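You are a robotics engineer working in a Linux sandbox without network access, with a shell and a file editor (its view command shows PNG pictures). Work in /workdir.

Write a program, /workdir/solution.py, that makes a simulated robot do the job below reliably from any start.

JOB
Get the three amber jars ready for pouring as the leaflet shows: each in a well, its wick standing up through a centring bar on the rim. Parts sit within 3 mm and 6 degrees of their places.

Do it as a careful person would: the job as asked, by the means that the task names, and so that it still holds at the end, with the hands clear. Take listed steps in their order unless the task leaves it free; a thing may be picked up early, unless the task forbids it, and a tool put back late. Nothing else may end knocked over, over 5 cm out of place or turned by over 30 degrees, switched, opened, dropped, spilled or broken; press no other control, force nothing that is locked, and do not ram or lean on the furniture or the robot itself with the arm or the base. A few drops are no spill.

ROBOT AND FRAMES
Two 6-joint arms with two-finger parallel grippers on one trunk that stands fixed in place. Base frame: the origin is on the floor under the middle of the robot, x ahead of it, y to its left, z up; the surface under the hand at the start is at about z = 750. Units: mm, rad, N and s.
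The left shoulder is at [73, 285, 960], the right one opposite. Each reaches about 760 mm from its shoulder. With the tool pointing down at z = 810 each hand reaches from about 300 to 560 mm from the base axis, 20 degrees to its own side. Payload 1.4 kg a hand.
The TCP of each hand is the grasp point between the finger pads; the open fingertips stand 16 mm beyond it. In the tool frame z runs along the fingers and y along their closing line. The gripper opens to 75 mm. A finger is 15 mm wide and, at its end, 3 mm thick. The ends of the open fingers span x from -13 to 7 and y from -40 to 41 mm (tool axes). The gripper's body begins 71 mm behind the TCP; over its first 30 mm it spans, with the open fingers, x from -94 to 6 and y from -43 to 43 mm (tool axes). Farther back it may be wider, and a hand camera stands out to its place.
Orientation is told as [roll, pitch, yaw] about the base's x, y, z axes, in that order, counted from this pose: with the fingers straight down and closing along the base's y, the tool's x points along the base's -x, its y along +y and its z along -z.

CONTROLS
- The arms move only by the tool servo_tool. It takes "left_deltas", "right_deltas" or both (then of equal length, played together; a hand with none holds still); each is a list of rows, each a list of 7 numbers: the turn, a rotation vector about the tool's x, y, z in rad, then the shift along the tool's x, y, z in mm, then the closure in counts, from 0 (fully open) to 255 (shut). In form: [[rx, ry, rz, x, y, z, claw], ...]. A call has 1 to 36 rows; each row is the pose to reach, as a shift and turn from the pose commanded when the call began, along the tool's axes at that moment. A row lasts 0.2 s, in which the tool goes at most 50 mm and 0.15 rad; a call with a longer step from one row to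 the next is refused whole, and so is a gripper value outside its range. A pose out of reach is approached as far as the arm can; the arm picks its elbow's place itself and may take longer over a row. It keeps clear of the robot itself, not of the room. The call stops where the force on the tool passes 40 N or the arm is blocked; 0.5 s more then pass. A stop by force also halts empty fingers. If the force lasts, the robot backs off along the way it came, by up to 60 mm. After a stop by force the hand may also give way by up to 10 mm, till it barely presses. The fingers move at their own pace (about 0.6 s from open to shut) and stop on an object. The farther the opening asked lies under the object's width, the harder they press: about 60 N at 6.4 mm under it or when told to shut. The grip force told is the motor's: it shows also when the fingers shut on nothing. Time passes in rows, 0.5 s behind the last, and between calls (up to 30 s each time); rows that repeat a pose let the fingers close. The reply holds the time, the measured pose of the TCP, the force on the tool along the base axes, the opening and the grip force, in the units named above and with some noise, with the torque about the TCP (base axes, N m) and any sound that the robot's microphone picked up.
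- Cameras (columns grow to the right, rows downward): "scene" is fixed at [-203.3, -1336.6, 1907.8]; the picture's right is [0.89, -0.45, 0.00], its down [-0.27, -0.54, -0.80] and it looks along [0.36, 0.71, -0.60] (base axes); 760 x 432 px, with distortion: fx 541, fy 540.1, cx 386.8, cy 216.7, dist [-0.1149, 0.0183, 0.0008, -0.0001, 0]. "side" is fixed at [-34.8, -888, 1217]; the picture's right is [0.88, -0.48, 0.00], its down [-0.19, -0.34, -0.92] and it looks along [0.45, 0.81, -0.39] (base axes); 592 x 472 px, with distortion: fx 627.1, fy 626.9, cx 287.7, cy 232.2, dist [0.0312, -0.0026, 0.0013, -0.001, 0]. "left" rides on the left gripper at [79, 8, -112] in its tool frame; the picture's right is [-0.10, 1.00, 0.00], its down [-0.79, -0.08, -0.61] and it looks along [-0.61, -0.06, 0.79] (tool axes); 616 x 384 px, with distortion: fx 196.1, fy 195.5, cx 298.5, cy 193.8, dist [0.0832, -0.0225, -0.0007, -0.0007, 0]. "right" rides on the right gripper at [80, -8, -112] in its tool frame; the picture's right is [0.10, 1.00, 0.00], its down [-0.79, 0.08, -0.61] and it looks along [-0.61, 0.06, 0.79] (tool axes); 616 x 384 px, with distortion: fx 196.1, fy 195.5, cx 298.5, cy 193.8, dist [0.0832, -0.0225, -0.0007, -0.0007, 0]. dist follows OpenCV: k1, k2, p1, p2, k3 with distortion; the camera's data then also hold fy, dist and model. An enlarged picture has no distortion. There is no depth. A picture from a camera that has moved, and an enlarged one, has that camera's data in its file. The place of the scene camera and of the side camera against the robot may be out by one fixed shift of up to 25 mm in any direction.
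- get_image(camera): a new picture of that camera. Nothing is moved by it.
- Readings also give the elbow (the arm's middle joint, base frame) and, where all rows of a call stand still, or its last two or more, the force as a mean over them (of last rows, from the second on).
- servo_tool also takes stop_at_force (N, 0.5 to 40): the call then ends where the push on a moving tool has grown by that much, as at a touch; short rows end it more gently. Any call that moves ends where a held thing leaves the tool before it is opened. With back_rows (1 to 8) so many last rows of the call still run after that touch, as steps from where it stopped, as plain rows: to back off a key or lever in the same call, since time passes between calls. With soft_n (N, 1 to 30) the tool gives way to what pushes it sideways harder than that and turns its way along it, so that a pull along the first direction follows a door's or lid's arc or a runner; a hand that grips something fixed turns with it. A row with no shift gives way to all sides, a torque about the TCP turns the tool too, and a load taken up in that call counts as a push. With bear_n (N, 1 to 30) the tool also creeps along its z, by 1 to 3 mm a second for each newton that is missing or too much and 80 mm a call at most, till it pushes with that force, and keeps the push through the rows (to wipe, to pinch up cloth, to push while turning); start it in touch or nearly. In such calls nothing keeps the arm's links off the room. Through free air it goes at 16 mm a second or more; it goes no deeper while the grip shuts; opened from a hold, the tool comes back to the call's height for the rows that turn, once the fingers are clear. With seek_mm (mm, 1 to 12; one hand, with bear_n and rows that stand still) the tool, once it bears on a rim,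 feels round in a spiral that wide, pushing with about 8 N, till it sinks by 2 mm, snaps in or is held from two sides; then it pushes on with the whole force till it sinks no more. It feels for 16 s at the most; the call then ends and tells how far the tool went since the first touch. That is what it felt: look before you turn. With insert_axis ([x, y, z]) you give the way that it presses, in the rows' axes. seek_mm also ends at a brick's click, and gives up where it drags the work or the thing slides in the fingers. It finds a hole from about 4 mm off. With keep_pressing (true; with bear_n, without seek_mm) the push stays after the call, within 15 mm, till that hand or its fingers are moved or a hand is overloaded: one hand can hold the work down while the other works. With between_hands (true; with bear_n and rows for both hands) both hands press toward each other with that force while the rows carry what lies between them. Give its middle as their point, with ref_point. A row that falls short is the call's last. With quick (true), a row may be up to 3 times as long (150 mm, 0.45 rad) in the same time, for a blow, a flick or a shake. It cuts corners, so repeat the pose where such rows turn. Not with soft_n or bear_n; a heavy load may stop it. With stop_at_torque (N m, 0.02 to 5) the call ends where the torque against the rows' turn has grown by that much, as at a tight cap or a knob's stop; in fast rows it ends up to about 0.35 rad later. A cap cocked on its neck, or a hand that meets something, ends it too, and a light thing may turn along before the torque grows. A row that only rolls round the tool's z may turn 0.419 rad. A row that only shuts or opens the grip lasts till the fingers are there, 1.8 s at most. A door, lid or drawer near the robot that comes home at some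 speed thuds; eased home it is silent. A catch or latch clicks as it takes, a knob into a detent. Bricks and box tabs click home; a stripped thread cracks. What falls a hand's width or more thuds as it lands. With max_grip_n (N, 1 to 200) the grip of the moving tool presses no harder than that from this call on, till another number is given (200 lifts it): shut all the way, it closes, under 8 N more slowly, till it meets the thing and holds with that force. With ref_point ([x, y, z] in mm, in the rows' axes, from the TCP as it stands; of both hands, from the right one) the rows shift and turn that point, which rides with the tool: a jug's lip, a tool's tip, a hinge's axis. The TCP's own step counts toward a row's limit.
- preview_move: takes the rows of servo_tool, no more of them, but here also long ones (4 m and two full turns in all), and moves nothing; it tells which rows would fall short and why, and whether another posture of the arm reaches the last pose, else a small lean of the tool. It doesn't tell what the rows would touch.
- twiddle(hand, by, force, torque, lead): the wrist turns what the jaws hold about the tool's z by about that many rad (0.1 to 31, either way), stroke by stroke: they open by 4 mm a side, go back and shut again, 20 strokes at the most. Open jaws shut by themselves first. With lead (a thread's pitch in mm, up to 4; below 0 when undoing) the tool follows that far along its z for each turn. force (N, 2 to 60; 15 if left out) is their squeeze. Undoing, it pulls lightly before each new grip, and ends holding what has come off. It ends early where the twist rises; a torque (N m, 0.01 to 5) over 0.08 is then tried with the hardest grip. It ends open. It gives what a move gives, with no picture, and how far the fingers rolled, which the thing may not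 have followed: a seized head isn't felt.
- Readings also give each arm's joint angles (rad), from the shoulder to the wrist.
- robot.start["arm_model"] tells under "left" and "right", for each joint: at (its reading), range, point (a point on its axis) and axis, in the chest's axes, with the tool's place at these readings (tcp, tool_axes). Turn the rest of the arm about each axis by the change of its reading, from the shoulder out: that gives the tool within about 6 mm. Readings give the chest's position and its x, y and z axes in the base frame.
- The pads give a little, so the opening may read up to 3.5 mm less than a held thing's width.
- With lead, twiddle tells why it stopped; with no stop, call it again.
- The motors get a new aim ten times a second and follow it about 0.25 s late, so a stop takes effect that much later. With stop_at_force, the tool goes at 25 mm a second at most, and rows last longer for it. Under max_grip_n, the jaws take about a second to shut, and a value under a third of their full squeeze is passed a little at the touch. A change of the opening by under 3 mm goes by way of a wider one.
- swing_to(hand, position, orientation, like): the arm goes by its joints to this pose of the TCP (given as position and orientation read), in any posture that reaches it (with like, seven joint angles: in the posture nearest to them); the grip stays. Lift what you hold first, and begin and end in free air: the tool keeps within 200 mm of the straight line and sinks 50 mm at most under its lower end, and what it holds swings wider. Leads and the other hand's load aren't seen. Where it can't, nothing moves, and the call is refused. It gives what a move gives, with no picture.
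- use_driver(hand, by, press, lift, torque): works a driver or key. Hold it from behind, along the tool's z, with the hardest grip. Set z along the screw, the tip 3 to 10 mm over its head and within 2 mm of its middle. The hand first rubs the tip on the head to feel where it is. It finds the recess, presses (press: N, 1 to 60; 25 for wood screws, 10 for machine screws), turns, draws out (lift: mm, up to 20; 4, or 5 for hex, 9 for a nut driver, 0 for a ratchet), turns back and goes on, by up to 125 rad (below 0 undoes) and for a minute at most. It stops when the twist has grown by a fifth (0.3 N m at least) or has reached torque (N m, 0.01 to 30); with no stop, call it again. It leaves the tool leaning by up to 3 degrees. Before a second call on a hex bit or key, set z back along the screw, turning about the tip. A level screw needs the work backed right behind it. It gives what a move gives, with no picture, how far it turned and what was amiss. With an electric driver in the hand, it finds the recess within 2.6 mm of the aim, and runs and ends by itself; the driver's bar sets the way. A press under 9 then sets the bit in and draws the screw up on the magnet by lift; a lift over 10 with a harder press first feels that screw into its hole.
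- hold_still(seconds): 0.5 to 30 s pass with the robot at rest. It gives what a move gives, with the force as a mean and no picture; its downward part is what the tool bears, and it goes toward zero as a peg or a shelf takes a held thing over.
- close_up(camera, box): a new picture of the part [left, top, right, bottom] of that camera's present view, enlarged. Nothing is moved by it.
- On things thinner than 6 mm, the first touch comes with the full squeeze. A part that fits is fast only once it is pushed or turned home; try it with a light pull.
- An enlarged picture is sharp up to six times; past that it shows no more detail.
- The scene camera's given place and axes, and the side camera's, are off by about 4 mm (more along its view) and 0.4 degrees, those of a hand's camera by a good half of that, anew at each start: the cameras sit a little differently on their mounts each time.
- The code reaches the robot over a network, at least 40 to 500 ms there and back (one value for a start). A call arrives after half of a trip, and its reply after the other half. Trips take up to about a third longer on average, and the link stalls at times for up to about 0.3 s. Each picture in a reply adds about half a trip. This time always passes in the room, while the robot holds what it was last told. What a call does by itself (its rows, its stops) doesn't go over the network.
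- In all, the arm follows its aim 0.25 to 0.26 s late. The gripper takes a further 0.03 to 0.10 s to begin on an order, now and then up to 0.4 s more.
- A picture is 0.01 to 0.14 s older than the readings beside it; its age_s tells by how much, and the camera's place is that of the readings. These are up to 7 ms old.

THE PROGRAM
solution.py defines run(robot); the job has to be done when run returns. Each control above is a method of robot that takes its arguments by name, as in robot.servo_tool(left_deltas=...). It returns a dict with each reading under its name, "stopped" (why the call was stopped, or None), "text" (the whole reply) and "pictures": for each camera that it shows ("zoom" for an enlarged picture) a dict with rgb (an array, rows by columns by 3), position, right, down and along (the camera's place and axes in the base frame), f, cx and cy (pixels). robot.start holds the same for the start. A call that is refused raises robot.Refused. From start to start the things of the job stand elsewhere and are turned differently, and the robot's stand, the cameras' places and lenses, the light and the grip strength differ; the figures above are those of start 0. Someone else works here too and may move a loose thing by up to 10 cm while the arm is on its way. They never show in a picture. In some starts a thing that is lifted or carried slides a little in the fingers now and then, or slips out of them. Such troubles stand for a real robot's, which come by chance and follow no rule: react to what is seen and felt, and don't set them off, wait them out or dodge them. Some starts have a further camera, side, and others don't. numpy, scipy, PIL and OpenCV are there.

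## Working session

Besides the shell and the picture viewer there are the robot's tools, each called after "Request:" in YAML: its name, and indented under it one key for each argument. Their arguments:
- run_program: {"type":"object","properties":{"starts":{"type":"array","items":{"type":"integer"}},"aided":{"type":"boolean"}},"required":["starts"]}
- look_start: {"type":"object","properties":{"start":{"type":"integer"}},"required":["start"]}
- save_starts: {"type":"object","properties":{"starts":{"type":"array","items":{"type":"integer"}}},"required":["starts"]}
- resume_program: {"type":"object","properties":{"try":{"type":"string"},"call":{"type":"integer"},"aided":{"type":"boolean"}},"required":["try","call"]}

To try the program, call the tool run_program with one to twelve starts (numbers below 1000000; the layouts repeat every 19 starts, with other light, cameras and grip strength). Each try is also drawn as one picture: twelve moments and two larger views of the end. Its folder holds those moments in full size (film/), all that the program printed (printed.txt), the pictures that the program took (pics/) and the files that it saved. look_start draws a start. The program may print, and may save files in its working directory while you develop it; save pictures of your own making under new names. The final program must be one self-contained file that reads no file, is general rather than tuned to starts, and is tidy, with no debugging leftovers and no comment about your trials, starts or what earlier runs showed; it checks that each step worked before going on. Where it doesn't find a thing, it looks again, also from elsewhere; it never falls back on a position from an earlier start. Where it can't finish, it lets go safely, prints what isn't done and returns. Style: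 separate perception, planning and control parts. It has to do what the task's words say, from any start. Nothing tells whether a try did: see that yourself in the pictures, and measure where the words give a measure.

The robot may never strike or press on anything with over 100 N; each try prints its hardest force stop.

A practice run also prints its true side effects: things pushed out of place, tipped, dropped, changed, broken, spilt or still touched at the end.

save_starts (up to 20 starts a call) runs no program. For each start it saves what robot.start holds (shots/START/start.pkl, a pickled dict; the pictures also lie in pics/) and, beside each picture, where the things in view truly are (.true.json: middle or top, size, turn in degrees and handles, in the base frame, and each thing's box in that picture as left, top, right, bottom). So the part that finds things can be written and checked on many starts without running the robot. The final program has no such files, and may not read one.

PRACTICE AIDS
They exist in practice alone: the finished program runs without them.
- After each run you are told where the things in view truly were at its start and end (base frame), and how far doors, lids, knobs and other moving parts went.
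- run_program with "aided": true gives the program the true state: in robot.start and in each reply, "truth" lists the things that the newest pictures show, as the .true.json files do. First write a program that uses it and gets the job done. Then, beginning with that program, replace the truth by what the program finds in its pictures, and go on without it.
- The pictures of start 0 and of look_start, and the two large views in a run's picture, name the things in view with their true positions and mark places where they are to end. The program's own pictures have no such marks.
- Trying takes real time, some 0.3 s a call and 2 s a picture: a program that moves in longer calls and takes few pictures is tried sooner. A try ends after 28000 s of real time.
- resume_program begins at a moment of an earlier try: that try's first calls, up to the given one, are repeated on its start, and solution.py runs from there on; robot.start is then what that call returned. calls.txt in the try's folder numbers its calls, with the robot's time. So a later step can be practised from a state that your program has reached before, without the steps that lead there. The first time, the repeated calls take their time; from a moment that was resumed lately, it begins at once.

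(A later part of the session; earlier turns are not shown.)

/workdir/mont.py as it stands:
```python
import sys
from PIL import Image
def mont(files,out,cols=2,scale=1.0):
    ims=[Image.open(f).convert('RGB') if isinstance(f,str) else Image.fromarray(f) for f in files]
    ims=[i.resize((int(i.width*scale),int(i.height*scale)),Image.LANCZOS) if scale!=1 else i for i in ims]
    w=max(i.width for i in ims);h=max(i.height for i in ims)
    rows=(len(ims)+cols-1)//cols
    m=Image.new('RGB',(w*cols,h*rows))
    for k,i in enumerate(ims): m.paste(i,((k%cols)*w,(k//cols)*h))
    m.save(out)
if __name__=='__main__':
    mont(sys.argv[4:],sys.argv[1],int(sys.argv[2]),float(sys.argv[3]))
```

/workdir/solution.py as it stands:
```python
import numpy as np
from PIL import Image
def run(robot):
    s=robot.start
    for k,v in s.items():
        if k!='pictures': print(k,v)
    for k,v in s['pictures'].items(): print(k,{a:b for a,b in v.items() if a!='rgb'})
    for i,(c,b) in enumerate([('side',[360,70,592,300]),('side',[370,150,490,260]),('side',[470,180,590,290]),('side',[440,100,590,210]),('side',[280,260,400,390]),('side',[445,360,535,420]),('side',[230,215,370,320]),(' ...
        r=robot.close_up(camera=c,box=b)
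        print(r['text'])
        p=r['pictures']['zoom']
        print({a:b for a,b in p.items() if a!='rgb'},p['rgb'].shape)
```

View /workdir/pics/a.png

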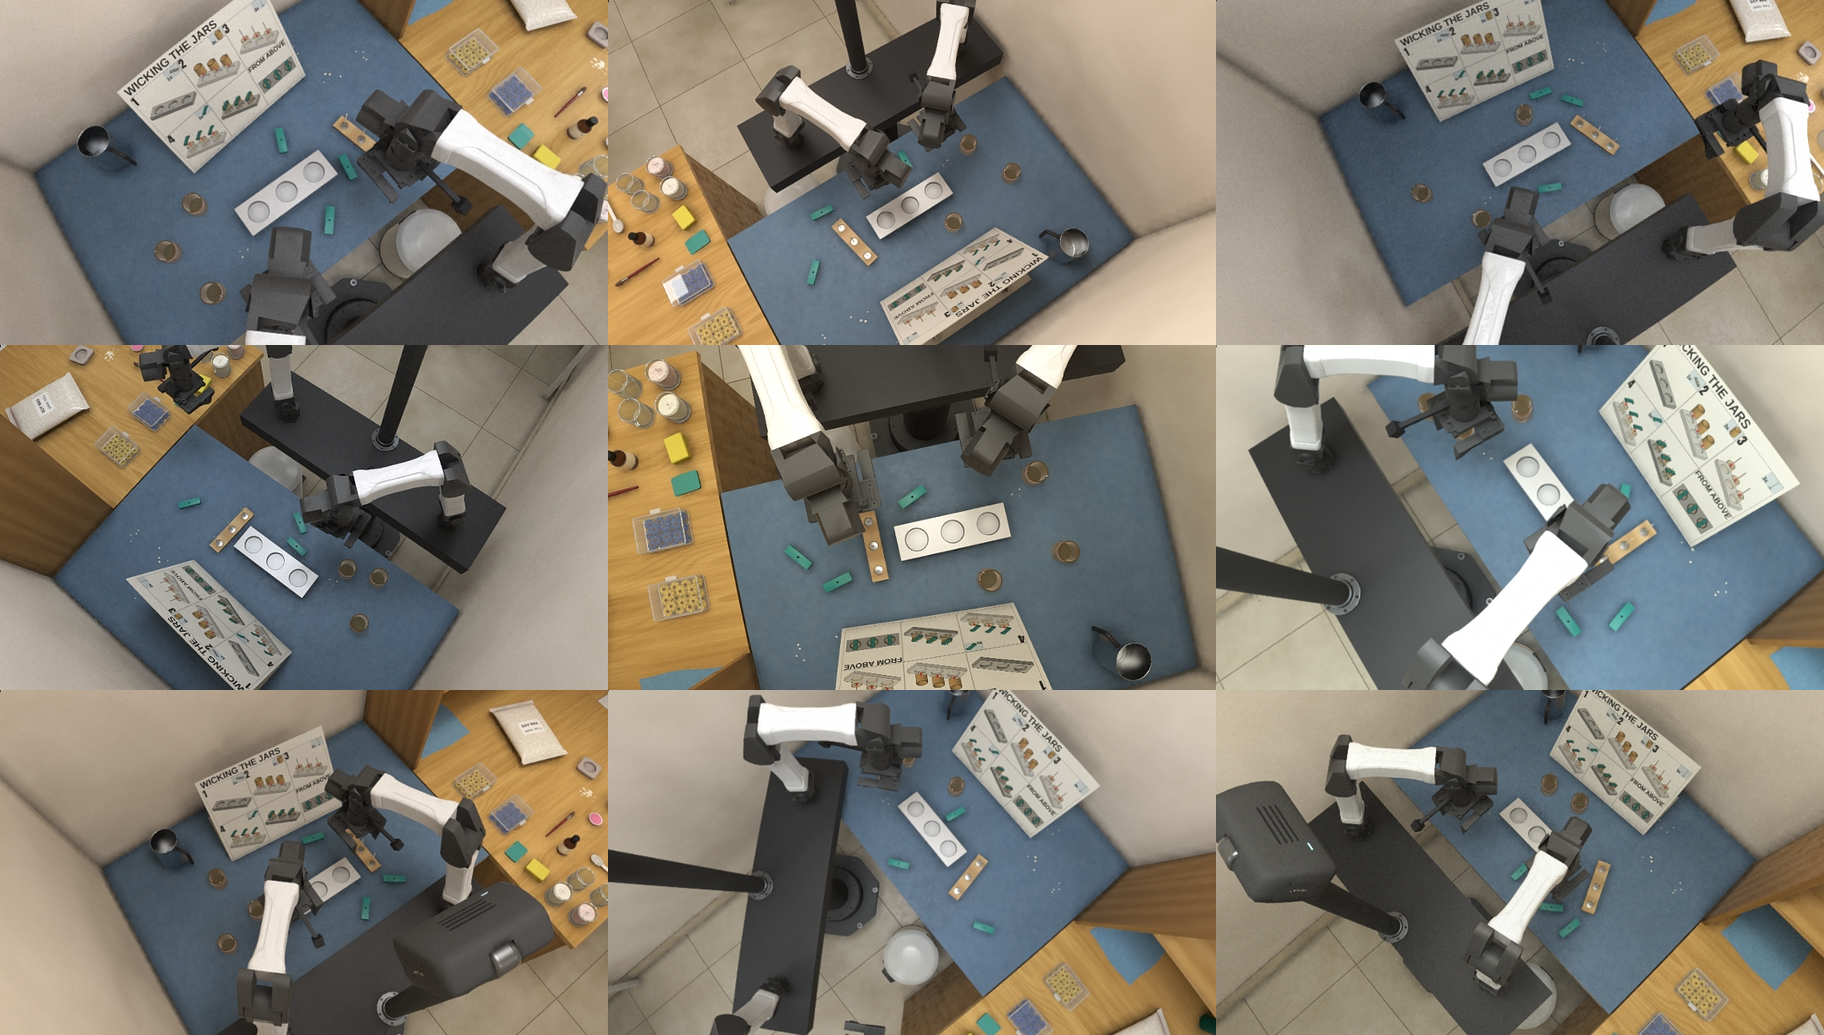

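```bash
cd /workdir; cat > lay.py <<'E'
import json,glob,pickle,numpy as np
def truth(s):
    T={}
    for f in glob.glob(f'shots/{s}/pics/*.true.json'):
        for t in json.load(open(f))['things']:
            if 'centre' in t and 'size' in t: T[(t['name'],tuple(t['centre']))]=t
    return [T[k] for k in sorted(T)]
if __name__=='__main__':
  for s in range(19):
    d=pickle.load(open(f'shots/{s}/start.pkl','rb'))
    print(s,d['left_position'],d['right_position'],np.round(d['left_orientation'],1),np.round(d['right_orientation'],1))
    print('   ',[(k,np.round(p['position']).astype(int).tolist() if k[0]=='s' else '',p['rgb'].shape[:2],p['f']) for k,p in d['pictures'].items() if k!='left'])
    by={}
    for t in truth(s): by.setdefault(t['name'],[]).append(t)
    o=''
    for n,ts in by.items():
        if n in('amber votive jar','cooling plate','teal centring bar','wick stand','leaflet'):
            o+=' '+n.split()[-1]+str([(int(t['centre'][0]),int(t['centre'][1]),int(t['yaw']))[:2 if 'jar' in n else 3] for t in ts]).replace(' ','')
    print('   ',o, by['cooling plate'][0]['foot_top_z'], {tuple(t['size']) for t in truth(s) if t['name'] in('amber votive jar','cooling plate','teal centring bar','wick stand','waxed votive wick')}=={(52,52,58),(270,85,24),(72,22,12),(20,20,83),(40,170,10)})
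E
python lay.py; python mont.py pics/a.png 3 0.8 shots/{10..18}/pics/000_scene.png; python mont.py pics/b.png 3 0.9 shots/{1..9}/pics/000_right.png
```

```text
0 [273.0, 7.3, 973.7] [325.8, -297.4, 1003.4] [-0. -0. -0.] [ 0. -0.  0.]
    [('scene', [-203, -1337, 1908], (432, 760), 541.0), ('right', '', (384, 616), 196.1), ('side', [-35, -888, 1217], (472, 592), 627.1)]
     jar[(324,129),(487,158),(576,215)] plate[(415,-100,-90)] bar[(288,-217,103),(461,-478,-15),(561,-119,56)] stand[(355,-329,-70)] [750.0, 774.0] True
1 [262.7, 82.8, 1021.7] [326.4, -220.8, 997.0] [ 0. -0. -0.] [ 0. -0.  0.]
    [('scene', [300, 45, 1734], (432, 760), 477.3), ('right', '', (384, 616), 196.1), ('side', [237, -791, 1069], (472, 592), 557.7)]
     jar[(415,240),(564,276),(625,158)] plate[(515,-50,-90)] bar[(391,-95,139),(475,-221,169),(643,-124,-24)] stand[(514,-300,-78)] [750.0, 774.0] True
2 [271.8, 38.8, 973.2] [295.8, -153.6, 972.9] [-0. -0. -0.] [ 0. -0.  0.]
    [('scene', [696, -262, 2086], (432, 760), 541.0), ('right', '', (384, 616), 196.1), ('side', [10, -1214, 1372], (472, 592), 649.1)]
     jar[(350,166),(504,225),(535,-20)] plate[(415,-100,-90)] leaflet[(711,-124,-90)] bar[(279,-31,-5),(283,-345,-96),(431,-458,-46)] stand[(417,-305,-78)] [750.0, 774.0] True
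3 [267.8, 58.6, 972.6] [227.7, -498.2, 1007.0] [ 0. -0. -0.] [-0.  0. -0.]
    [('scene', [283, 39, 1778], (432, 760), 413.9), ('right', '', (384, 616), 196.1), ('side', [168, -924, 1072], (472, 592), 643.9)]
     jar[(408,117),(566,238),(627,-155)] plate[(515,-100,-90)] bar[(390,-108,-111),(600,-322,-139),(674,-245,81)] stand[(464,-322,-68)] [750.0, 774.0] True
4 [268.2, 58.1, 972.6] [243.3, -480.6, 1018.9] [-0. -0. -0.] [-0. -0. -0.]
    [('scene', [650, 207, 2089], (432, 760), 541.0), ('right', '', (384, 616), 196.1), ('side', [-464, -1341, 1596], (472, 592), 649.1)]
     jar[(321,234),(355,142),(468,264)] plate[(465,-50,-90)] bar[(317,-68,-122),(387,-29,-97),(480,-401,-38)] [750.0, 774.0] False
5 [271.2, 39.3, 973.0] [308.4, -245.6, 1020.8] [ 0. -0. -0.] [ 0. -0.  0.]
    [('scene', [469, -143, 1780], (432, 760), 525.9), ('right', '', (384, 616), 196.1), ('side', [-72, -776, 1198], (472, 592), 598.2)]
     jar[(371,174),(571,203),(595,8)] plate[(465,-50,-90)] bar[(361,-126,-66),(445,-428,39),(525,-347,104)] stand[(458,-243,-90)] [750.0, 774.0] True
6 [317.7, 100.7, 973.9] [326.0, -220.6, 994.8] [-0. -0. -0.] [0. 0. 0.]
    [('scene', [245, -273, 1783], (432, 760), 541.0), ('right', '', (384, 616), 196.1), ('side', [43, -835, 1093], (472, 592), 649.1)]
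     jar[(351,314),(387,205),(541,174)] plate[(465,-50,-90)] bar[(329,-322,91),(436,-384,-166),(616,-160,42)] stand[(543,-255,-91)] [750.0, 774.0] True
7 [258.0, 85.4, 998.7] [345.9, -189.6, 972.7] [-0.  0. -0.] [ 0. -0.  0.]
    [('scene', [7, 234, 2052], (432, 760), 541.0), ('right', '', (384, 616), 196.1), ('side', [64, -786, 1062], (472, 592), 523.7)]
     jar[(375,271),(413,143),(571,191)] plate[(365,-50,-90)] leaflet[(688,-97,-95)] bar[(235,-138,138),(260,-273,54),(527,-144,-105)] stand[(404,-247,-90)] [750.0, 774.0] True
8 [278.0, 335.6, 1028.4] [309.7, -370.9, 969.8] [ 0.  0. -0.] [-0.  0. -0.]
    [('scene', [438, 5, 1839], (432, 760), 399.0), ('right', '', (384, 616), 196.1), ('side', [967, -565, 1178], (472, 592), 428.6)]
     jar[(294,407),(359,502),(537,413)] plate[(470,258,-45)] bar[(371,127,-8),(546,322,36),(677,-54,-12)] [750.0, 774.0] False
9 [264.7, 68.2, 997.5] [322.4, -221.0, 998.9] [-0. -0. -0.] [0. 0. 0.]
    [('scene', [122, -370, 2070], (432, 760), 536.9), ('right', '', (384, 616), 196.1), ('side', [34, -1100, 1419], (472, 592), 649.1)]
     jar[(447,209),(611,48),(636,-66)] plate[(465,-50,-90)] bar[(335,-333,-4),(338,-250,130),(348,-101,-177)] stand[(485,-297,-64)] [750.0, 774.0] True
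10 [264.9, 71.5, 972.3] [329.0, -217.2, 972.6] [ 0. -0. -0.] [ 0. -0.  0.]
    [('scene', [616, 13, 1747], (432, 760), 489.8), ('right', '', (384, 616), 196.1), ('side', [68, -907, 1053], (472, 592), 649.1)]
     jar[(394,129),(458,280),(556,197)] plate[(415,-100,-90)] leaflet[(650,-117,-90)] bar[(287,-448,-33),(306,-54,-121),(323,-185,-135)] stand[(448,-321,-60)] [750.0, 774.0] True
11 [313.3, 117.9, 972.4] [244.5, -478.9, 1012.5] [ 0. -0. -0.] [-0.  0. -0.]
    [('scene', [160, 314, 2042], (432, 760), 541.0), ('right', '', (384, 616), 196.1), ('side', [177, -934, 1091], (472, 592), 649.1)]
     jar[(397,237),(543,135),(563,28)] plate[(465,-50,-90)] bar[(348,0,0),(354,-190,1),(383,-276,-137)] [750.0, 774.0] False
12 [290.9, 414.6, 969.0] [335.8, -266.1, 972.4] [0. 0. 0.] [ 0. -0.  0.]
    [('scene', [339, -119, 1838], (432, 760), 369.6), ('right', '', (384, 616), 196.1), ('side', [150, -870, 1089], (472, 592), 625.6)]
     jar[(433,217),(453,120),(675,117)] plate[(565,0,-90)] bar[(515,-439,39),(561,-324,138),(665,-266,120)] stand[(485,-228,-110)] [750.0, 774.0] True
13 [296.6, 401.3, 969.6] [212.6, -513.6, 971.2] [0. 0. 0.] [-0.  0. -0.]
    [('scene', [76, 123, 1795], (432, 760), 497.7), ('right', '', (384, 616), 196.1), ('side', [531, -941, 1235], (472, 592), 467.8)]Traceback (most recent call last):
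  File "/workdir/lay.py", line 19, in <module>
    print('   ',o, by['cooling plate'][0]['foot_top_z'], {tuple(t['size']) for t in truth(s) if t['name'] in('amber votive jar','cooling plate','teal centring bar','wick stand','waxed votive wick')}=={(52,52,58),(270,85,24),(72,22,12),(20,20,83),(40,170,10)})
                   ~~^^^^^^^^^^^^^^^^^
KeyError: 'cooling plate'
```

View /workdir/pics/a.png

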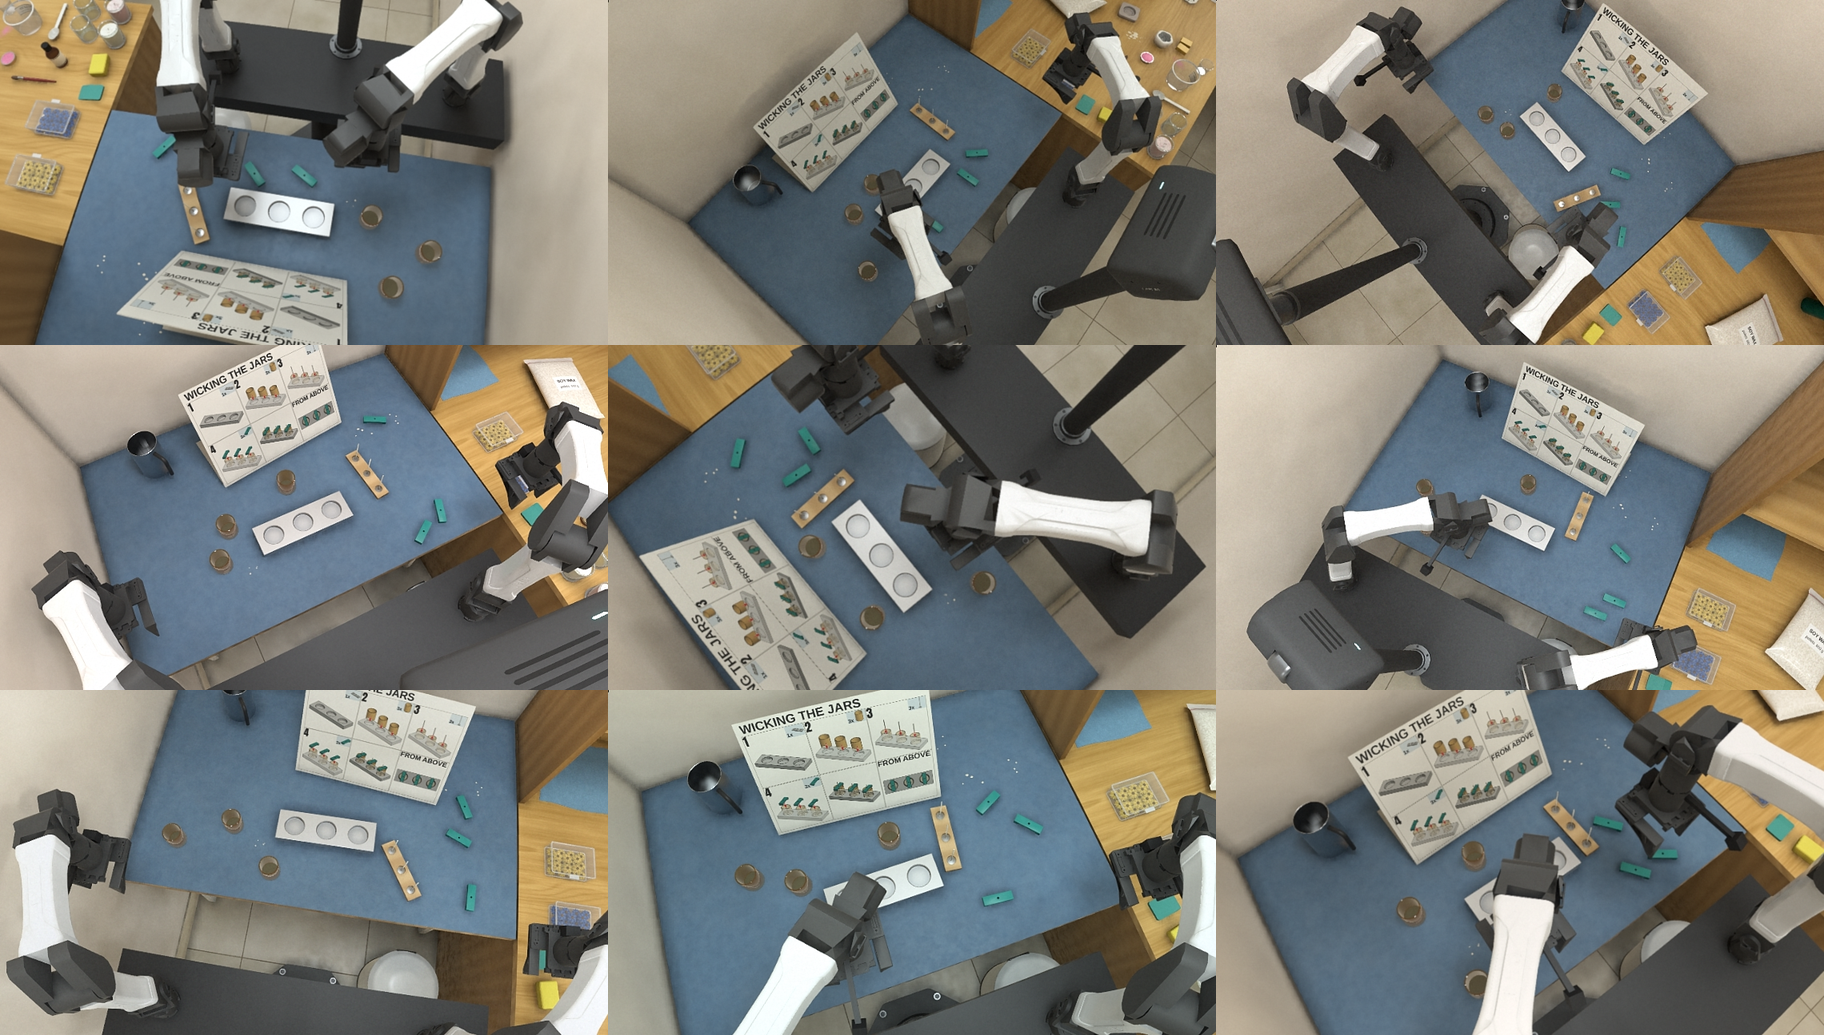

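View /workdir/pics/b.png

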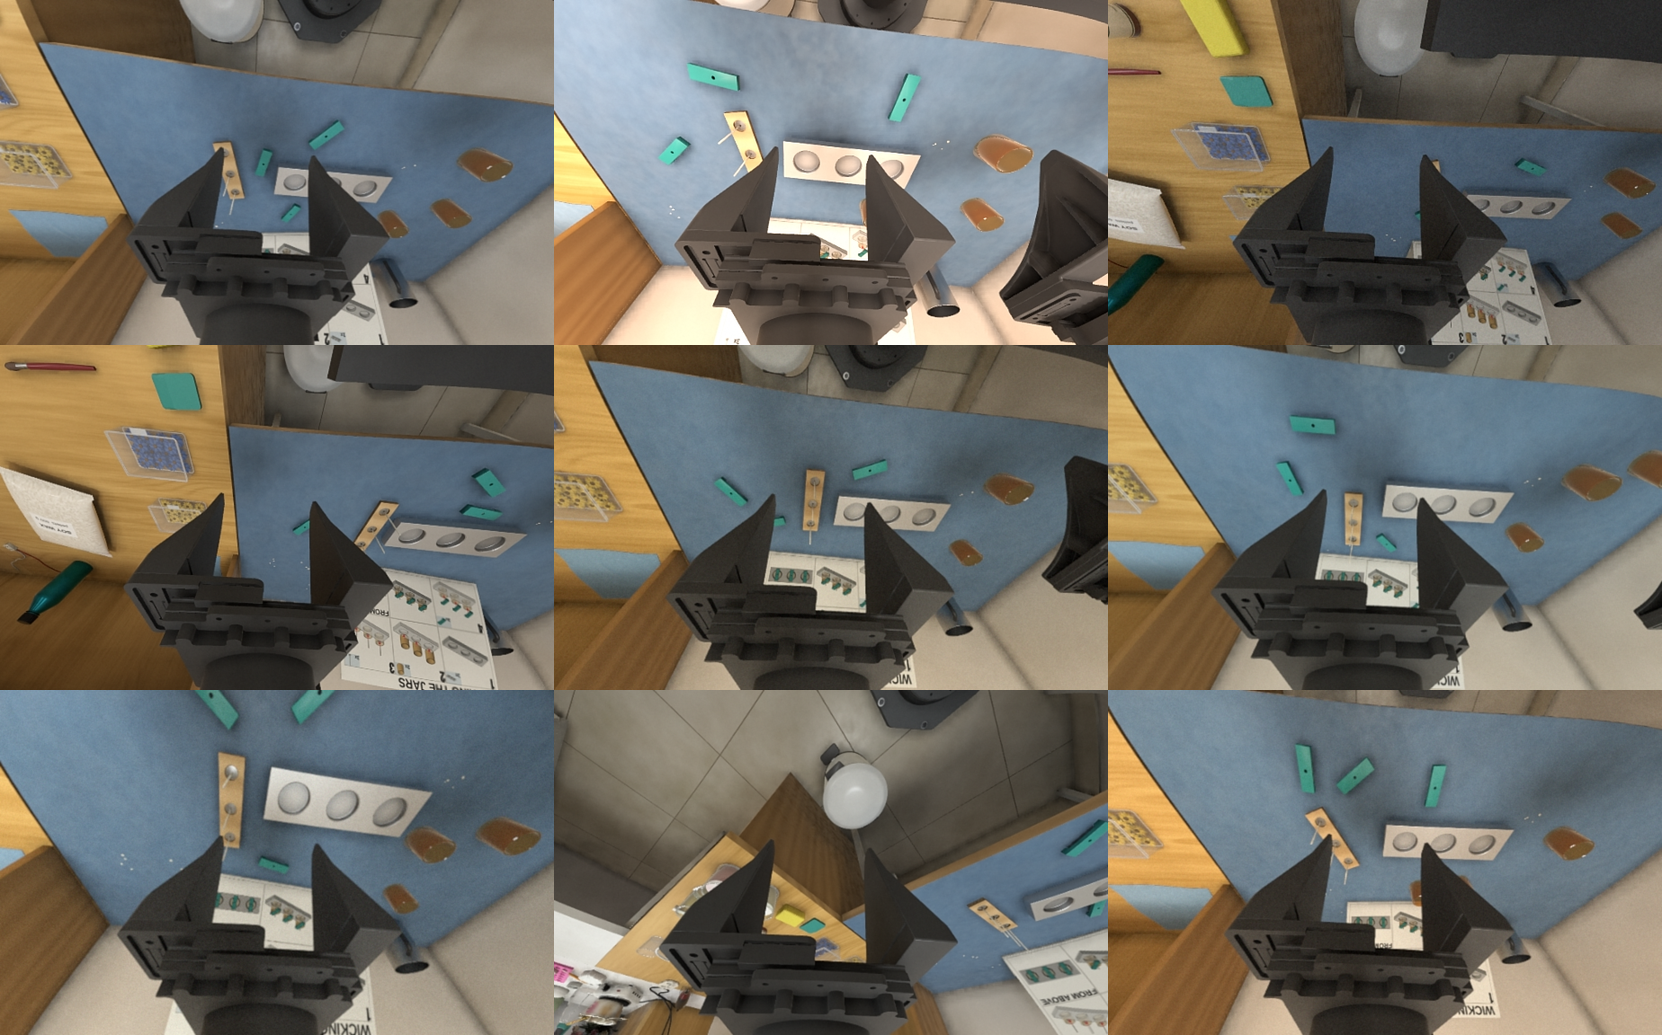

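```bash
cd /workdir; sed -i "s/print('   ',o, by.*/print('   ',o)/" lay.py; python lay.py | tail -18 | grep -v scene; mkdir -p dev; cat > dev/kin0.py <<'E'
import numpy as np, pickle
from scipy.spatial.transform import Rotation as Rot
DOWN=np.diag([-1.,1.,-1.])
def rpy2R(o): return Rot.from_euler('xyz',o).as_matrix()@DOWN
def toolR(yaw,lean=0,roll=0):
    return Rot.from_euler('xyz',[roll,-lean,yaw]).as_matrix()@DOWN
class A:
    def __init__(s,robot):
        s.robot=robot; s.r=robot.start; s.log=[]
        s.cmd={h:s.pose(h) for h in('left','right')}; s.claw={'left':0,'right':0}
    def pose(s,h): return np.array(s.r[h+'_position'],float),rpy2R(s.r[h+'_orientation'])
    def go(s,h,p,R,claw=None,step=30,hold=0,**kw):
        p0,R0=s.cmd[h]; p=np.array(p,float)
        if claw is not None: s.claw[h]=claw
        d=R0.T@(p-p0); w=Rot.from_matrix(R0.T@R).as_rotvec()
        n=max(1,int(np.ceil(max(np.linalg.norm(d)/step,np.linalg.norm(w)/0.12))))
        rows=[[*map(float,w*k/n),*map(float,d*k/n),s.claw[h]] for k in list(range(1,n+1))+[n]*hold]
        s.r=s.robot.servo_tool(**{h+'_deltas':rows},**kw); s.cmd[h]=(p,R)
        s.rep(h); return s.r
    def rep(s,h):
        p,R=s.cmd[h]
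        pm,Rm=s.pose(h)
        print(h[0],'t',s.r['t'],'cmd',p.round(1),'err',(pm-p).round(1),np.degrees(Rot.from_matrix(Rm@R.T).as_rotvec()).round(1),'F',s.r[h+'_contact_force'],'op',s.r[h+'_opening'],s.r['stopped'])
        s.log.append(dict(kind='move',h=h,cmd=(p,R),r={k:v for k,v in s.r.items() if k!='pictures'}))
    def pic(s,c,box=None,tag=''):
        r=s.robot.get_image(camera=c) if box is None else s.robot.close_up(camera=c,box=box)
        s.log.append(dict(kind='pic',c=c,box=box,r=r,tag=tag,last={k:v for k,v in s.r.items() if k!='pictures'})); return r
    def save(s): pickle.dump(s.log,open('log.pkl','wb'))
E
cat dev/kin0.py > solution.py; cat >> solution.py <<'E'
def run(robot):
    a=A(robot); d=np.radians
    r=a.go('left',[300,300,980],toolR(0))
    print(r['text'],list(r),list(r['pictures']))
    for k,(p,y,l) in enumerate([([470,-150,900],0,0),([470,-100,860],0,10),([470,-100,860],30,10),([470,-100,860],-30,0),([480,-60,900],0,20),([440,-150,850],60,0),([430,-185,830],0,0),([500,-100,950],20,10),([470,-150,900],0,0)]):
        a.go('right',p,toolR(d(y),d(l)))
        a.go('right',p,toolR(d(y),d(l)),hold=2)
        r=a.pic('right')
        if k==0: print(r['text'],list(r))
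        r=a.pic('right',[100,0,500,250])
        if k==0: print(r['text'],list(r))
    p=np.array([470,-150,900.])
    for ax in range(3):
        for st in [1]*6+[-1]*10+[1]*4:
            p[ax]+=st; a.go('right',p,toolR(0))
    a.pic('right',[215,130,385,230])
    for c in (80,180,240,255):
        a.go('right',p,toolR(0),claw=c)
        a.pic('right',[215,130,385,230])
    a.pic('side');a.pic('scene')
    print(robot.preview_move(right_deltas=[[0,0,0,-200,0,0,0]]))
    a.save()
E
```

```text
13 [296.6, 401.3, 969.6] [212.6, -513.6, 971.2] [0. 0. 0.] [-0.  0. -0.]
     jar[(451,194),(538,144),(594,-58)] bar[(298,-343,124),(332,-422,-21),(693,-411,-117)]
14 [273.7, 14.3, 973.6] [281.5, -274.7, 1027.5] [-0. -0. -0.] [0. 0. 0.]
     jar[(324,145),(567,48),(576,-165)] plate[(465,-50,-90)] bar[(429,-382,-95),(505,-332,175),(586,-472,42)] stand[(490,-246,-86)]
15 [272.5, 25.4, 973.1] [206.8, -517.0, 970.9] [-0. -0. -0.] [-0.  0. -0.]
     jar[(325,192),(438,263),(603,-40)] plate[(465,-50,-90)] bar[(315,-414,-86),(377,-453,93),(529,-411,69)]
16 [279.2, 439.4, 1001.1] [245.7, -487.1, 971.0] [0. 0. 0.] [-0.  0. -0.]
     jar[(432,133),(484,408),(549,257)] bar[(439,-412,178),(606,-371,-114),(704,-383,25)]
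17 [272.2, 36.4, 973.1] [223.8, -504.2, 971.2] [-0. -0. -0.] [-0.  0. -0.]
     jar[(539,135),(580,-103),(591,244)] plate[(465,-50,-90)] bar[(355,-297,-96),(505,-442,41),(593,-369,-62)]
18 [268.1, 55.1, 972.7] [303.3, -250.8, 999.8] [ 0. -0. -0.] [ 0. -0.  0.]
     jar[(331,163),(547,197),(579,9)] plate[(465,-50,-90)] bar[(328,-365,-127),(335,-282,-144),(470,-312,-143)] stand[(518,-231,-89)]
```

Request:
run_program:
  starts: [0]
  aided: true

```text
start 0: the program ran to its end; ended at 85 s after 109 calls; force stops 0; side effects: none; picture: runs/003_start0/film.png
truly, at the start (base frame, mm): amber votive jar middle [487.0, 158.0, 779.0], turned 60.0 degrees; waxed votive wick middle [298.0, -349.0, 797.0], turned -70.0 degrees; teal centring bar middle [288.0, -217.0, 756.0], turned 103.0 degrees; amber votive jar middle [324.0, 129.0, 779.0], turned 97.0 degrees; waxed votive wick middle [355.0, -329.0, 797.0], turned -70.0 degrees; teal centring bar middle [561.0, -119.0, 756.0], turned 56.0 degrees; amber votive jar middle [576.0, 215.0, 779.0], turned -39.0 degrees; waxed votive wick middle [411.0, -308.0, 797.0], turned -70.0 degrees; teal centring bar middle [461.0, -478.0, 756.0], turned -15.0 degrees; wick stand middle [355.0, -329.0, 755.0], turned -70.0 degrees; cooling plate middle [415.0, -100.0, 762.0], turned -90.0 degrees
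truly, at the end (base frame, mm): amber votive jar middle [487.0, 158.0, 779.0], turned 60.0 degrees; waxed votive wick middle [298.0, -349.0, 797.0], turned -70.0 degrees; teal centring bar middle [288.0, -217.0, 756.0], turned 103.0 degrees; amber votive jar middle [324.0, 129.0, 779.0], turned 97.0 degrees; waxed votive wick middle [355.0, -329.0, 797.0], turned -70.0 degrees; teal centring bar middle [561.0, -119.0, 756.0], turned 56.0 degrees; amber votive jar middle [576.0, 215.0, 779.0], turned -39.0 degrees; waxed votive wick middle [411.0, -308.0, 797.0], turned -70.0 degrees; teal centring bar middle [461.0, -478.0, 756.0], turned -15.0 degrees; cooling plate middle [415.0, -100.0, 762.0], turned -90.0 degrees; wick stand middle [355.0, -329.0, 755.0], turned -70.0 degrees; leaflet middle [740.0, -168.0, 883.0], turned -85.0 degrees
0.  -0.4] F [-1.4, -0.2, 0.0] op 50.9 None
r t 82.4 cmd [ 470. -150.  900.] err [-3.9 -4.4 -5.8] [-0.3  0.  -0.4] F [-1.4, -0.1, -1.1] op 22.1 None
r t 83.4 cmd [ 470. -150.  900.] err [-3.4 -4.5 -5.7] [-0.2 -0.1 -0.5] F [1.4, 0.8, 0.8] op 4.1 None
r t 84.8 cmd [ 470. -150.  900.] err [-4.6 -4.7 -4.4] [-0.3  0.2 -0.5] F [-3.2, -1.4, -1.0] op 0.0 None
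{'stopped': None, 'text': 'right hand would fall short: row 1 (row 1: joint 4 at its end (1 is at the shoulder); short by 171.0 mm and 0.0 rad; no clear posture reaches the last pose from here)', 'right hand would fall short': 'row 1 (row 1: joint 4 at its end (1 is at the shoulder); short by 171.0 mm and 0.0 rad; no clear posture reaches the last pose from here)', 'truth': [{'name': 'amber votive jar', 'centre': [487.0, 158.0, 779.0], 'size': [52.0, 52.0, 58.0], 'yaw': 60.0, 'tilt': 0, 'foot_top_z': [750.0, 808.0]}, {'name': 'waxed votive wick', 'centre': [298.0, -349.0, 797.0], 'size': [20.0, 20.0, 83.0], 'yaw': -70.0, 'tilt': 0, 'foot_top_z': [756.0, 839.0]}, {'name': 'teal centring bar', 'centre': [288.0, -217.0, 756.0], 'size': [72.0, 22.0, 12.0], 'yaw': 103.0, 'tilt': 0, 'foot_top_z': [750.0, 762.0]}, {'name': 'amber votive jar', 'centre': [324.0, 129.0, 779.0], 'size': [52.0, 52.0, 58.0], 'yaw': 97.0, 'tilt': 0, 'foot_top_z': [750.0, 808.0]}, {'name': 'waxed votive wick', 'centre': [355.0, -329.0, 797.0], 'size': [20.0, 20.0, 83.0], 'yaw': -70.0, 'tilt': 0, 'foot_top_z': [756.0, 839.0]}, {'name': 'teal centring bar', 'centre': [561.0, -119.0, 756.0], 'size': [72.0, 22.0, 12.0], 'yaw': 56.0, 'tilt': 0, 'foot_top_z': [750.0, 762.0]}, {'name': 'amber votive jar', 'centre': [576.0, 215.0, 779.0], 'size': [52.0, 52.0, 58.0], 'yaw': -39.0, 'tilt': 0, 'foot_top_z': [750.0, 808.0]}, {'name': 'waxed votive wick', 'centre': [411.0, -308.0, 797.0], 'size': [20.0, 20.0, 83.0], 'yaw': -70.0, 'tilt': 0, 'foot_top_z': [756.0, 839.0]}, {'name': 'teal centring bar', 'centre': [461.0, -478.0, 756.0], 'size': [72.0, 22.0, 12.0], 'yaw': -15.0, 'tilt': 0, 'foot_top_z': [750.0, 762.0]}, {'name': 'cooling plate', 'centre': [415.0, -100.0, 762.0], 'size': [270.0, 85.0, 24.0], 'yaw': -90.0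, 'tilt': 0, 'foot_top_z': [750.0, 774.0]}, {'name': 'wick stand', 'centre': [355.0, -329.0, 755.0], 'size': [40.0, 170.0, 10.0], 'yaw': -70.0, 'tilt': 0, 'foot_top_z': [750.0, 760.0]}, {'name': 'leaflet', 'centre': [740.0, -168.0, 883.0], 'size': [420.0, 193.0, 265.0], 'yaw': -85.0, 'tilt': 0, 'foot_top_z': [750.0, 1015.0]}], 'pictures': {}}
```

```bash
cd /workdir; ls runs/003_start0; cut -c1-420 runs/003_start0/printed.txt | sed 's/ op .*//; s/  */ /g' | head -110; ls runs/003_start0/pics | grep png | tr '\n' ' '
```

```text
calls.txt
film
film.png
log.pkl
pics
printed.txt
solution.py
l t 2.6 cmd [300. 300. 980.] err [ 0.1 -0.4 -1.4] [ 0.4 0.2 -0.2] F [0.2, -0.8, -0.8]
t: 2.6
left_position: [300.1, 299.6, 978.6]
left_orientation: [0.007, 0.003, -0.003]
left_contact_force: [0.2, -0.8, -0.8]
left_wrist_torque: [-0.01, -0.01, 0.05]
left_opening: 74.9
left_grasp_force: 0.2
left_joint angles: [0.005, 0.047, 0.0, 1.782, 1.314, 1.578, 0.002]
left_elbow: [92.9, 300.1, 1224.1]
right_position: [326.0, -297.3, 1003.4]
right_orientation: [0.007, -0.005, 0.005]
right_contact_force: [-0.3, 0.8, 0.8]
right_wrist_torque: [-0.03, -0.02, 0.01]
right_opening: 74.9
right_grasp_force: 0.1
right_joint angles: [0.005, 0.141, 0.0, 1.58, 1.414, 1.564, 0.0]
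right_elbow: [116.9, -300.0, 1221.1]
left joints allow a turn about the tool's z of: [2.094, -2.094]
chest position: [0.0, 0.1, 959.9]
chest axes: [[1.0, 0.0, 0.0], [0.0, 1.0, 0.0], [0.0, 0.0, 1.0]] ['stopped', 'text', 't', 'left_position', 'left_orientation', 'left_contact_force', 'left_wrist_torque', 'left_opening', 'left_grasp_force', 'left_joint angles', 'left_elbow', 'right_position', 'right_orientation', 'right_contact_force', 'right_wrist_torque', 'right_opening', 'right_grasp_force', 'right_joint angles', 'right_elbow', "left joints allow a 
r t 4.9 cmd [ 470. -150. 900.] err [ 0.8 -0.1 4.7] [ 0.7 -0.6 0.4] F [-6.3, -2.9, -1.0]
r t 6.1 cmd [ 470. -150. 900.] err [1.2 0.1 4.8] [ 0.7 -0.7 0.4] F [-3.5, -1.3, -1.5]
taken ['stopped', 'text', 'taken', 'truth', 'pictures']
1.61 times; it has an f, cx and cy of its own ['stopped', 'text', '1.61 times; it has an f, cx and cy of its own', 'truth', 'pictures']
r t 7.5 cmd [ 470. -100. 860.] err [ 1. -2.4 -4.4] [-0. 1.1 0.3] F [4.2, 0.9, 0.1]
r t 8.7 cmd [ 470. -100. 860.] err [ 0.2 -1.6 -4.5] [-0. 1.1 0.3] F [3.9, 1.5, 0.4]
r t 10.5 cmd [ 470. -100. 860.] err [-0.3 -3.6 -5.3] [-0.7 0.4 -0.8] F [3.5, 1.1, -0.7]
r t 11.6 cmd [ 470. -100. 860.] err [-0.3 -3.6 -5.4] [-0.7 0.4 -0.8] F [3.1, 1.2, -0.6]
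r t 14.3 cmd [ 470. -100. 860.] err [0.5 1.1 3.9] [-0.1 -1. 0.7] F [-2.2, -0.8, -0.2]
r t 15.4 cmd [ 470. -100. 860.] err [0.5 1. 3.8] [-0. -0.9 0.7] F [-2.9, -1.2, -1.0]
r t 17.7 cmd [480. -60. 900.] err [-0.9 -1.2 -6. ] [-0.2 1.2 -0.6] F [0.5, 0.0, -0.2]
r t 18.9 cmd [480. -60. 900.] err [-1.1 -0.8 -5.7] [-0.2 1.2 -0.3] F [2.9, 1.8, -0.1]
r t 21.7 cmd [ 440. -150. 850.] err [3.1 2.3 2.7] [ 0.3 -1.1 -0.1] F [1.1, 0.6, 0.5]
r t 22.9 cmd [ 440. -150. 850.] err [3.1 2. 2.5] [ 0.3 -1.1 -0.2] F [1.2, -0.1, 0.3]
r t 25.5 cmd [ 430. -185. 830.] err [-1.5 0.9 -3.6] [-0.3 0.7 0.7] F [1.7, 1.7, -0.1]
r t 26.7 cmd [ 430. -185. 830.] err [-1.6 0.7 -3.7] [-0.3 0.7 0.7] F [2.0, 1.8, 0.4]
r t 28.8 cmd [ 500. -100. 950.] err [-3.9 -3.7 0.4] [ 0.6 -0.4 -1.5] F [-5.0, -2.2, -1.5]
r t 30.0 cmd [ 500. -100. 950.] err [-2.6 -3.1 2.5] [ 0.8 -0.9 -1. ] F [0.2, -0.7, 0.8]
r t 31.8 cmd [ 470. -150. 900.] err [-5.1 -3.1 -9.5] [-0.5 0.6 -0.2] F [0.3, 0.1, 0.1]
r t 33.0 cmd [ 470. -150. 900.] err [-5. -2.9 -9.3] [-0.5 0.5 -0.3] F [3.1, 1.4, 0.6]
r t 34.0 cmd [ 471. -150. 900.] err [-6. -3.1 -9.3] [-0.5 0.6 -0.3] F [-1.3, 0.1, -0.2]
r t 34.7 cmd [ 472. -150. 900.] err [-5.9 -2.7 -7.2] [-0.4 0.3 -0.3] F [-2.9, -0.3, -1.6]
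r t 35.5 cmd [ 473. -150. 900.] err [-5.3 -2.9 -5.7] [-0.3 0. -0.4] F [-5.6, -0.9, -1.3]
r t 36.3 cmd [ 474. -150. 900.] err [-4.4 -2.7 -2.6] [-0.2 -0.4 -0.4] F [-4.2, -0.7, -1.2]
r t 37.1 cmd [ 475. -150. 900.] err [-4.5 -2.4 -1.9] [-0.1 -0.5 -0.4] F [-4.0, 0.1, -1.1]
r t 37.8 cmd [ 476. -150. 900.] err [-4.8 -2.8 -2.2] [-0.1 -0.5 -0.5] F [-6.3, -2.1, -1.9]
r t 38.6 cmd [ 475. -150. 900.] err [-3.3 -2.6 -2.2] [-0.1 -0.6 -0.5] F [-2.8, -0.5, -1.6]
r t 39.4 cmd [ 474. -150. 900.] err [-2.3 -2.7 -2.2] [-0.1 -0.6 -0.5] F [0.8, 0.7, 0.0]
r t 40.2 cmd [ 473. -150. 900.] err [-1.4 -2.7 -2.3] [-0.1 -0.6 -0.5] F [1.0, 0.0, 0.5]
r t 41.0 cmd [ 472. -150. 900.] err [-1.4 -3.1 -3.2] [-0.2 -0.4 -0.5] F [1.0, 0.5, 1.1]
r t 41.7 cmd [ 471. -150. 900.] err [-4.3 -4.5 -7.5] [-0.5 0.5 -0.5] F [4.1, 1.3, 0.8]
r t 42.5 cmd [ 470. -150. 900.] err [-4. -4.4 -8.3] [-0.5 0.7 -0.5] F [3.2, 0.4, 0.6]
r t 43.3 cmd [ 469. -150. 900.] err [-4.4 -5. -9.4] [-0.6 0.9 -0.5] F [5.3, 1.8, 0.4]
r t 44.1 cmd [ 468. -150. 900.] err [ -4.5 -4.9 -10.3] [-0.6 1. -0.5] F [3.3, 1.1, 0.4]
r t 44.9 cmd [ 467. -150. 900.] err [ -4.5 -4.3 -10.3] [-0.6 0.9 -0.4] F [2.1, 0.9, 1.3]
r t 45.6 cmd [ 466. -150. 900.] err [ -4. -5.1 -10.1] [-0.5 0.8 -0.6] F [6.4, 1.9, 0.1]
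r t 46.4 cmd [ 467. -150. 900.] err [ -5.6 -4.4 -10.3] [-0.6 0.9 -0.5] F [1.5, -0.1, -1.0]
r t 47.2 cmd [ 468. -150. 900.] err [ -6.4 -4.9 -10.4] [-0.6 0.9 -0.6] F [-1.6, -0.9, -1.4]
r t 48.0 cmd [ 469. -150. 900.] err [-5.3 -4.1 -8.6] [-0.4 0.5 -0.5] F [-3.1, -0.7, -0.9]
r t 48.8 cmd [ 470. -150. 900.] err [-4.6 -3.2 -6.9] [-0.3 0.1 -0.5] F [-4.6, -1.6, -1.9]
r t 49.5 cmd [ 470. -149. 900.] err [-3.9 -4.4 -5.8] [-0.2 -0.1 -0.5] F [-2.0, -0.9, -1.0]
r t 50.3 cmd [ 470. -148. 900.] err [-3.9 -4.9 -5.7] [-0.2 -0.1 -0.5] F [-2.6, 0.2, -1.4]
r t 51.1 cmd [ 470. -147. 900.] err [-4.1 -5. -5. ] [-0.2 -0.1 -0.4] F [-4.2, -0.6, -0.9]
r t 51.9 cmd [ 470. -146. 900.] err [-4. -5.6 -5.1] [-0.2 -0.2 -0.5] F [-2.5, -1.3, -1.0]
r t 52.7 cmd [ 470. -145. 900.] err [-3.7 -6.3 -4.7] [-0.2 -0.2 -0.5] F [-2.7, -0.8, -0.1]
r t 53.5 cmd [ 470. -144. 900.] err [-3.2 -6.7 -3. ] [-0.1 -0.4 -0.6] F [-4.1, -1.0, -1.4]
r t 54.2 cmd [ 470. -145. 900.] err [-3.2 -5.8 -2.8] [-0.1 -0.4 -0.6] F [-3.2, -0.4, -1.1]
r t 55.0 cmd [ 470. -146. 900.] err [-3.1 -5.1 -2.8] [-0.1 -0.4 -0.6] F [-3.0, -2.0, -1.5]
r t 55.8 cmd [ 470. -147. 900.] err [-3. -4. -2.9] [-0.1 -0.4 -0.6] F [-3.1, -1.0, -0.7]
r t 56.6 cmd [ 470. -148. 900.] err [-2.8 -3.9 -3.1] [-0.1 -0.4 -0.7] F [-0.6, -0.4, -0.1]
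r t 57.4 cmd [ 470. -149. 900.] err [-2.5 -3.6 -3.2] [-0.1 -0.4 -0.7] F [0.7, -0.5, 0.0]
r t 58.1 cmd [ 470. -150. 900.] err [-2.4 -3.1 -3.3] [-0.1 -0.4 -0.8] F [0.1, 0.2, 0.0]
r t 58.9 cmd [ 470. -151. 900.] err [-3.5 -2.3 -4.2] [-0.2 -0.2 -0.7] F [2.1, 1.3, 0.3]
r t 59.7 cmd [ 470. -152. 900.] err [-3.3 -2.3 -4.3] [-0.2 -0.1 -0.7] F [1.4, 1.5, 0.5]
r t 60.5 cmd [ 470. -153. 900.] err [-3. -2.3 -4.5] [-0.2 -0.1 -0.7] F [1.4, 1.1, 1.0]
r t 61.3 cmd [ 470. -154. 900.] err [-4.1 -3. -5.5] [-0.3 0.2 -0.7] F [0.4, -0.5, 0.0]
r t 62.1 cmd [ 470. -153. 900.] err [-4.2 -3.8 -5.4] [-0.3 0.2 -0.7] F [2.8, 0.9, 0.3]
r t 62.9 cmd [ 470. -152. 900.] err [-4.3 -4.5 -5.5] [-0.3 0.2 -0.6] F [0.6, 0.1, -0.7]
r t 63.6 cmd [ 470. -151. 900.] err [-4.1 -4.8 -5.5] [-0.3 0.2 -0.6] F [-1.1, 0.1, 0.2]
r t 64.4 cmd [ 470. -150. 900.] err [-4.4 -5. -5.4] [-0.3 0.2 -0.5] F [-0.8, -1.0, -0.1]
r t 65.2 cmd [ 470. -150. 901.] err [-4.4 -5.1 -6.3] [-0.3 0.2 -0.5] F [-1.1, -0.5, -0.5]
r t 66.0 cmd [ 470. -150. 902.] err [-4.5 -5.1 -7.2] [-0.3 0.2 -0.5] F [-2.1, -0.6, -0.9]
r t 66.8 cmd [ 470. -150. 903.] err [-4.3 -4.6 -7. ] [-0.3 0.1 -0.5] F [0.5, -0.4, -1.5]
r t 67.7 cmd [ 470. -150. 904.] err [-3.1 -5.2 -5.4] [-0.2 -0.1 -0.5] F [2.5, 0.0, 0.6]
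r t 68.5 cmd [ 470. -150. 905.] err [-4. -4.8 -6.6] [-0.3 0. -0.5] F [-1.4, -0.5, -0.2]
r t 69.3 cmd [ 470. -150. 906.] err [-4. -4.7 -6.5] [-0.3 0. -0.5] F [-2.0, -1.6, -1.3]
r t 70.0 cmd [ 470. -150. 905.] err [-3.8 -4.8 -5.5] [-0.2 0. -0.5] F [0.3, 0.7, -0.4]
r t 70.8 cmd [ 470. -150. 904.] err [-3.9 -4.7 -4.7] [-0.3 0. -0.5] F [-1.5, -1.4, -1.3]
r t 71.6 cmd [ 470. -150. 903.] err [-3.5 -4.7 -3.6] [-0.2 -0.1 -0.5] F [1.9, 1.0, 0.4]
r t 72.4 cmd [ 470. -150. 902.] err [-3.2 -4.5 -3. ] [-0.2 -0.1 -0.5] F [1.5, 0.1, 0.0]
r t 73.2 cmd [ 470. -150. 901.] err [-3.2 -4.2 -2.1] [-0.2 -0.1 -0.5] F [1.3, -0.3, -0.3]
r t 73.9 cmd [ 470. -150. 900.] err [-3. -4. -2.1] [-0.2 -0.2 -0.5] F [1.1, 0.3, 0.2]
r t 74.7 cmd [ 470. -150. 899.] err [-2.9 -4.2 -1.8] [-0.2 -0.2 -0.5] F [1.9, 0.6, 1.6]
r t 75.5 cmd [ 470. -150. 898.] err [-3.7 -4.2 -2.6] [-0.2 -0.1 -0.5] F [1.7, 1.2, 1.2]
r t 76.3 cmd [ 470. -150. 897.] err [-3.2 -4.1 -2.1] [-0.2 -0.2 -0.5] F [1.9, 0.5, 0.6]
r t 77.1 cmd [ 470. -150. 896.] err [-3.2 -4.1 -1.6] [-0.2 -0.2 -0.5] F [1.4, -0.3, 0.7]
r t 77.8 cmd [ 470. -150. 897.] err [-3.7 -4.2 -2.9] [-0.2 -0.1 -0.5] F [1.5, 0.2, -0.3]
r t 78.6 cmd [ 470. -150. 898.] err [-3.7 -4.4 -3.9] [-0.2 0. -0.5] F [1.6, 0.4, 0.1]
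r t 79.4 cmd [ 470. -150. 899.] err [-3.6 -4.7 -4.9] [-0.2 0. -0.5] F [0.1, 0.2, 0.0]
r t 80.2 cmd [ 470. -150. 900.] err [-3.7 -4.6 -5.8] [-0.2 0. -0.5] F [-0.3, -0.4, 0.3]
r t 81.3 cmd [ 470. -150. 900.] err [-3.8 -4.3 -5.8] [-0.3 0. -0.4] F [-1.4, -0.2, 0.0]
r t 82.4 cmd [ 470. -150. 900.] err [-3.9 -4.4 -5.8] [-0.3 0. -0.4] F [-1.4, -0.1, -1.1]
r t 83.4 cmd [ 470. -150. 900.] err [-3.4 -4.5 -5.7] [-0.2 -0.1 -0.5] F [1.4, 0.8, 0.8]
r t 84.8 cmd [ 470. -150. 900.] err [-4.6 -4.7 -4.4] [-0.3 0.2 -0.5] F [-3.2, -1.4, -1.0]
{'stopped': None, 'text': 'right hand would fall short: row 1 (row 1: joint 4 at its end (1 is at the shoulder); short by 171.0 mm and 0.0 rad; no clear posture reaches the last pose from here)', 'right hand would fall short': 'row 1 (row 1: joint 4 at its end (1 is at the shoulder); short by 171.0 mm and 0.0 rad; no clear posture reaches the last pose from here)', 'truth': [{'name': 'amber votive jar', 'centre': [48
000_left.png 000_right.png 000_scene.png 000_side.png 005_right.png 006_zoom.png 009_right.png 010_zoom.png 014_right.png 015_zoom.png 018_right.png 019_zoom.png 023_right.png 024_zoom.png 028_right.png 029_zoom.png 032_right.png 033_zoom.png 037_right.png 038_zoom.png 041_right.png 042_zoom.png 112_zoom.png 114_zoom.png 116_zoom.png 119_zoom.png 121_zoom.png 122_side.png 123_scene.png 
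```

```bash
cd /workdir; python mont.py pics/a.png 3 1 runs/003_start0/pics/{006,010,015,024,033,112,116,119,121}_zoom.png
```

```text
(no output)
```

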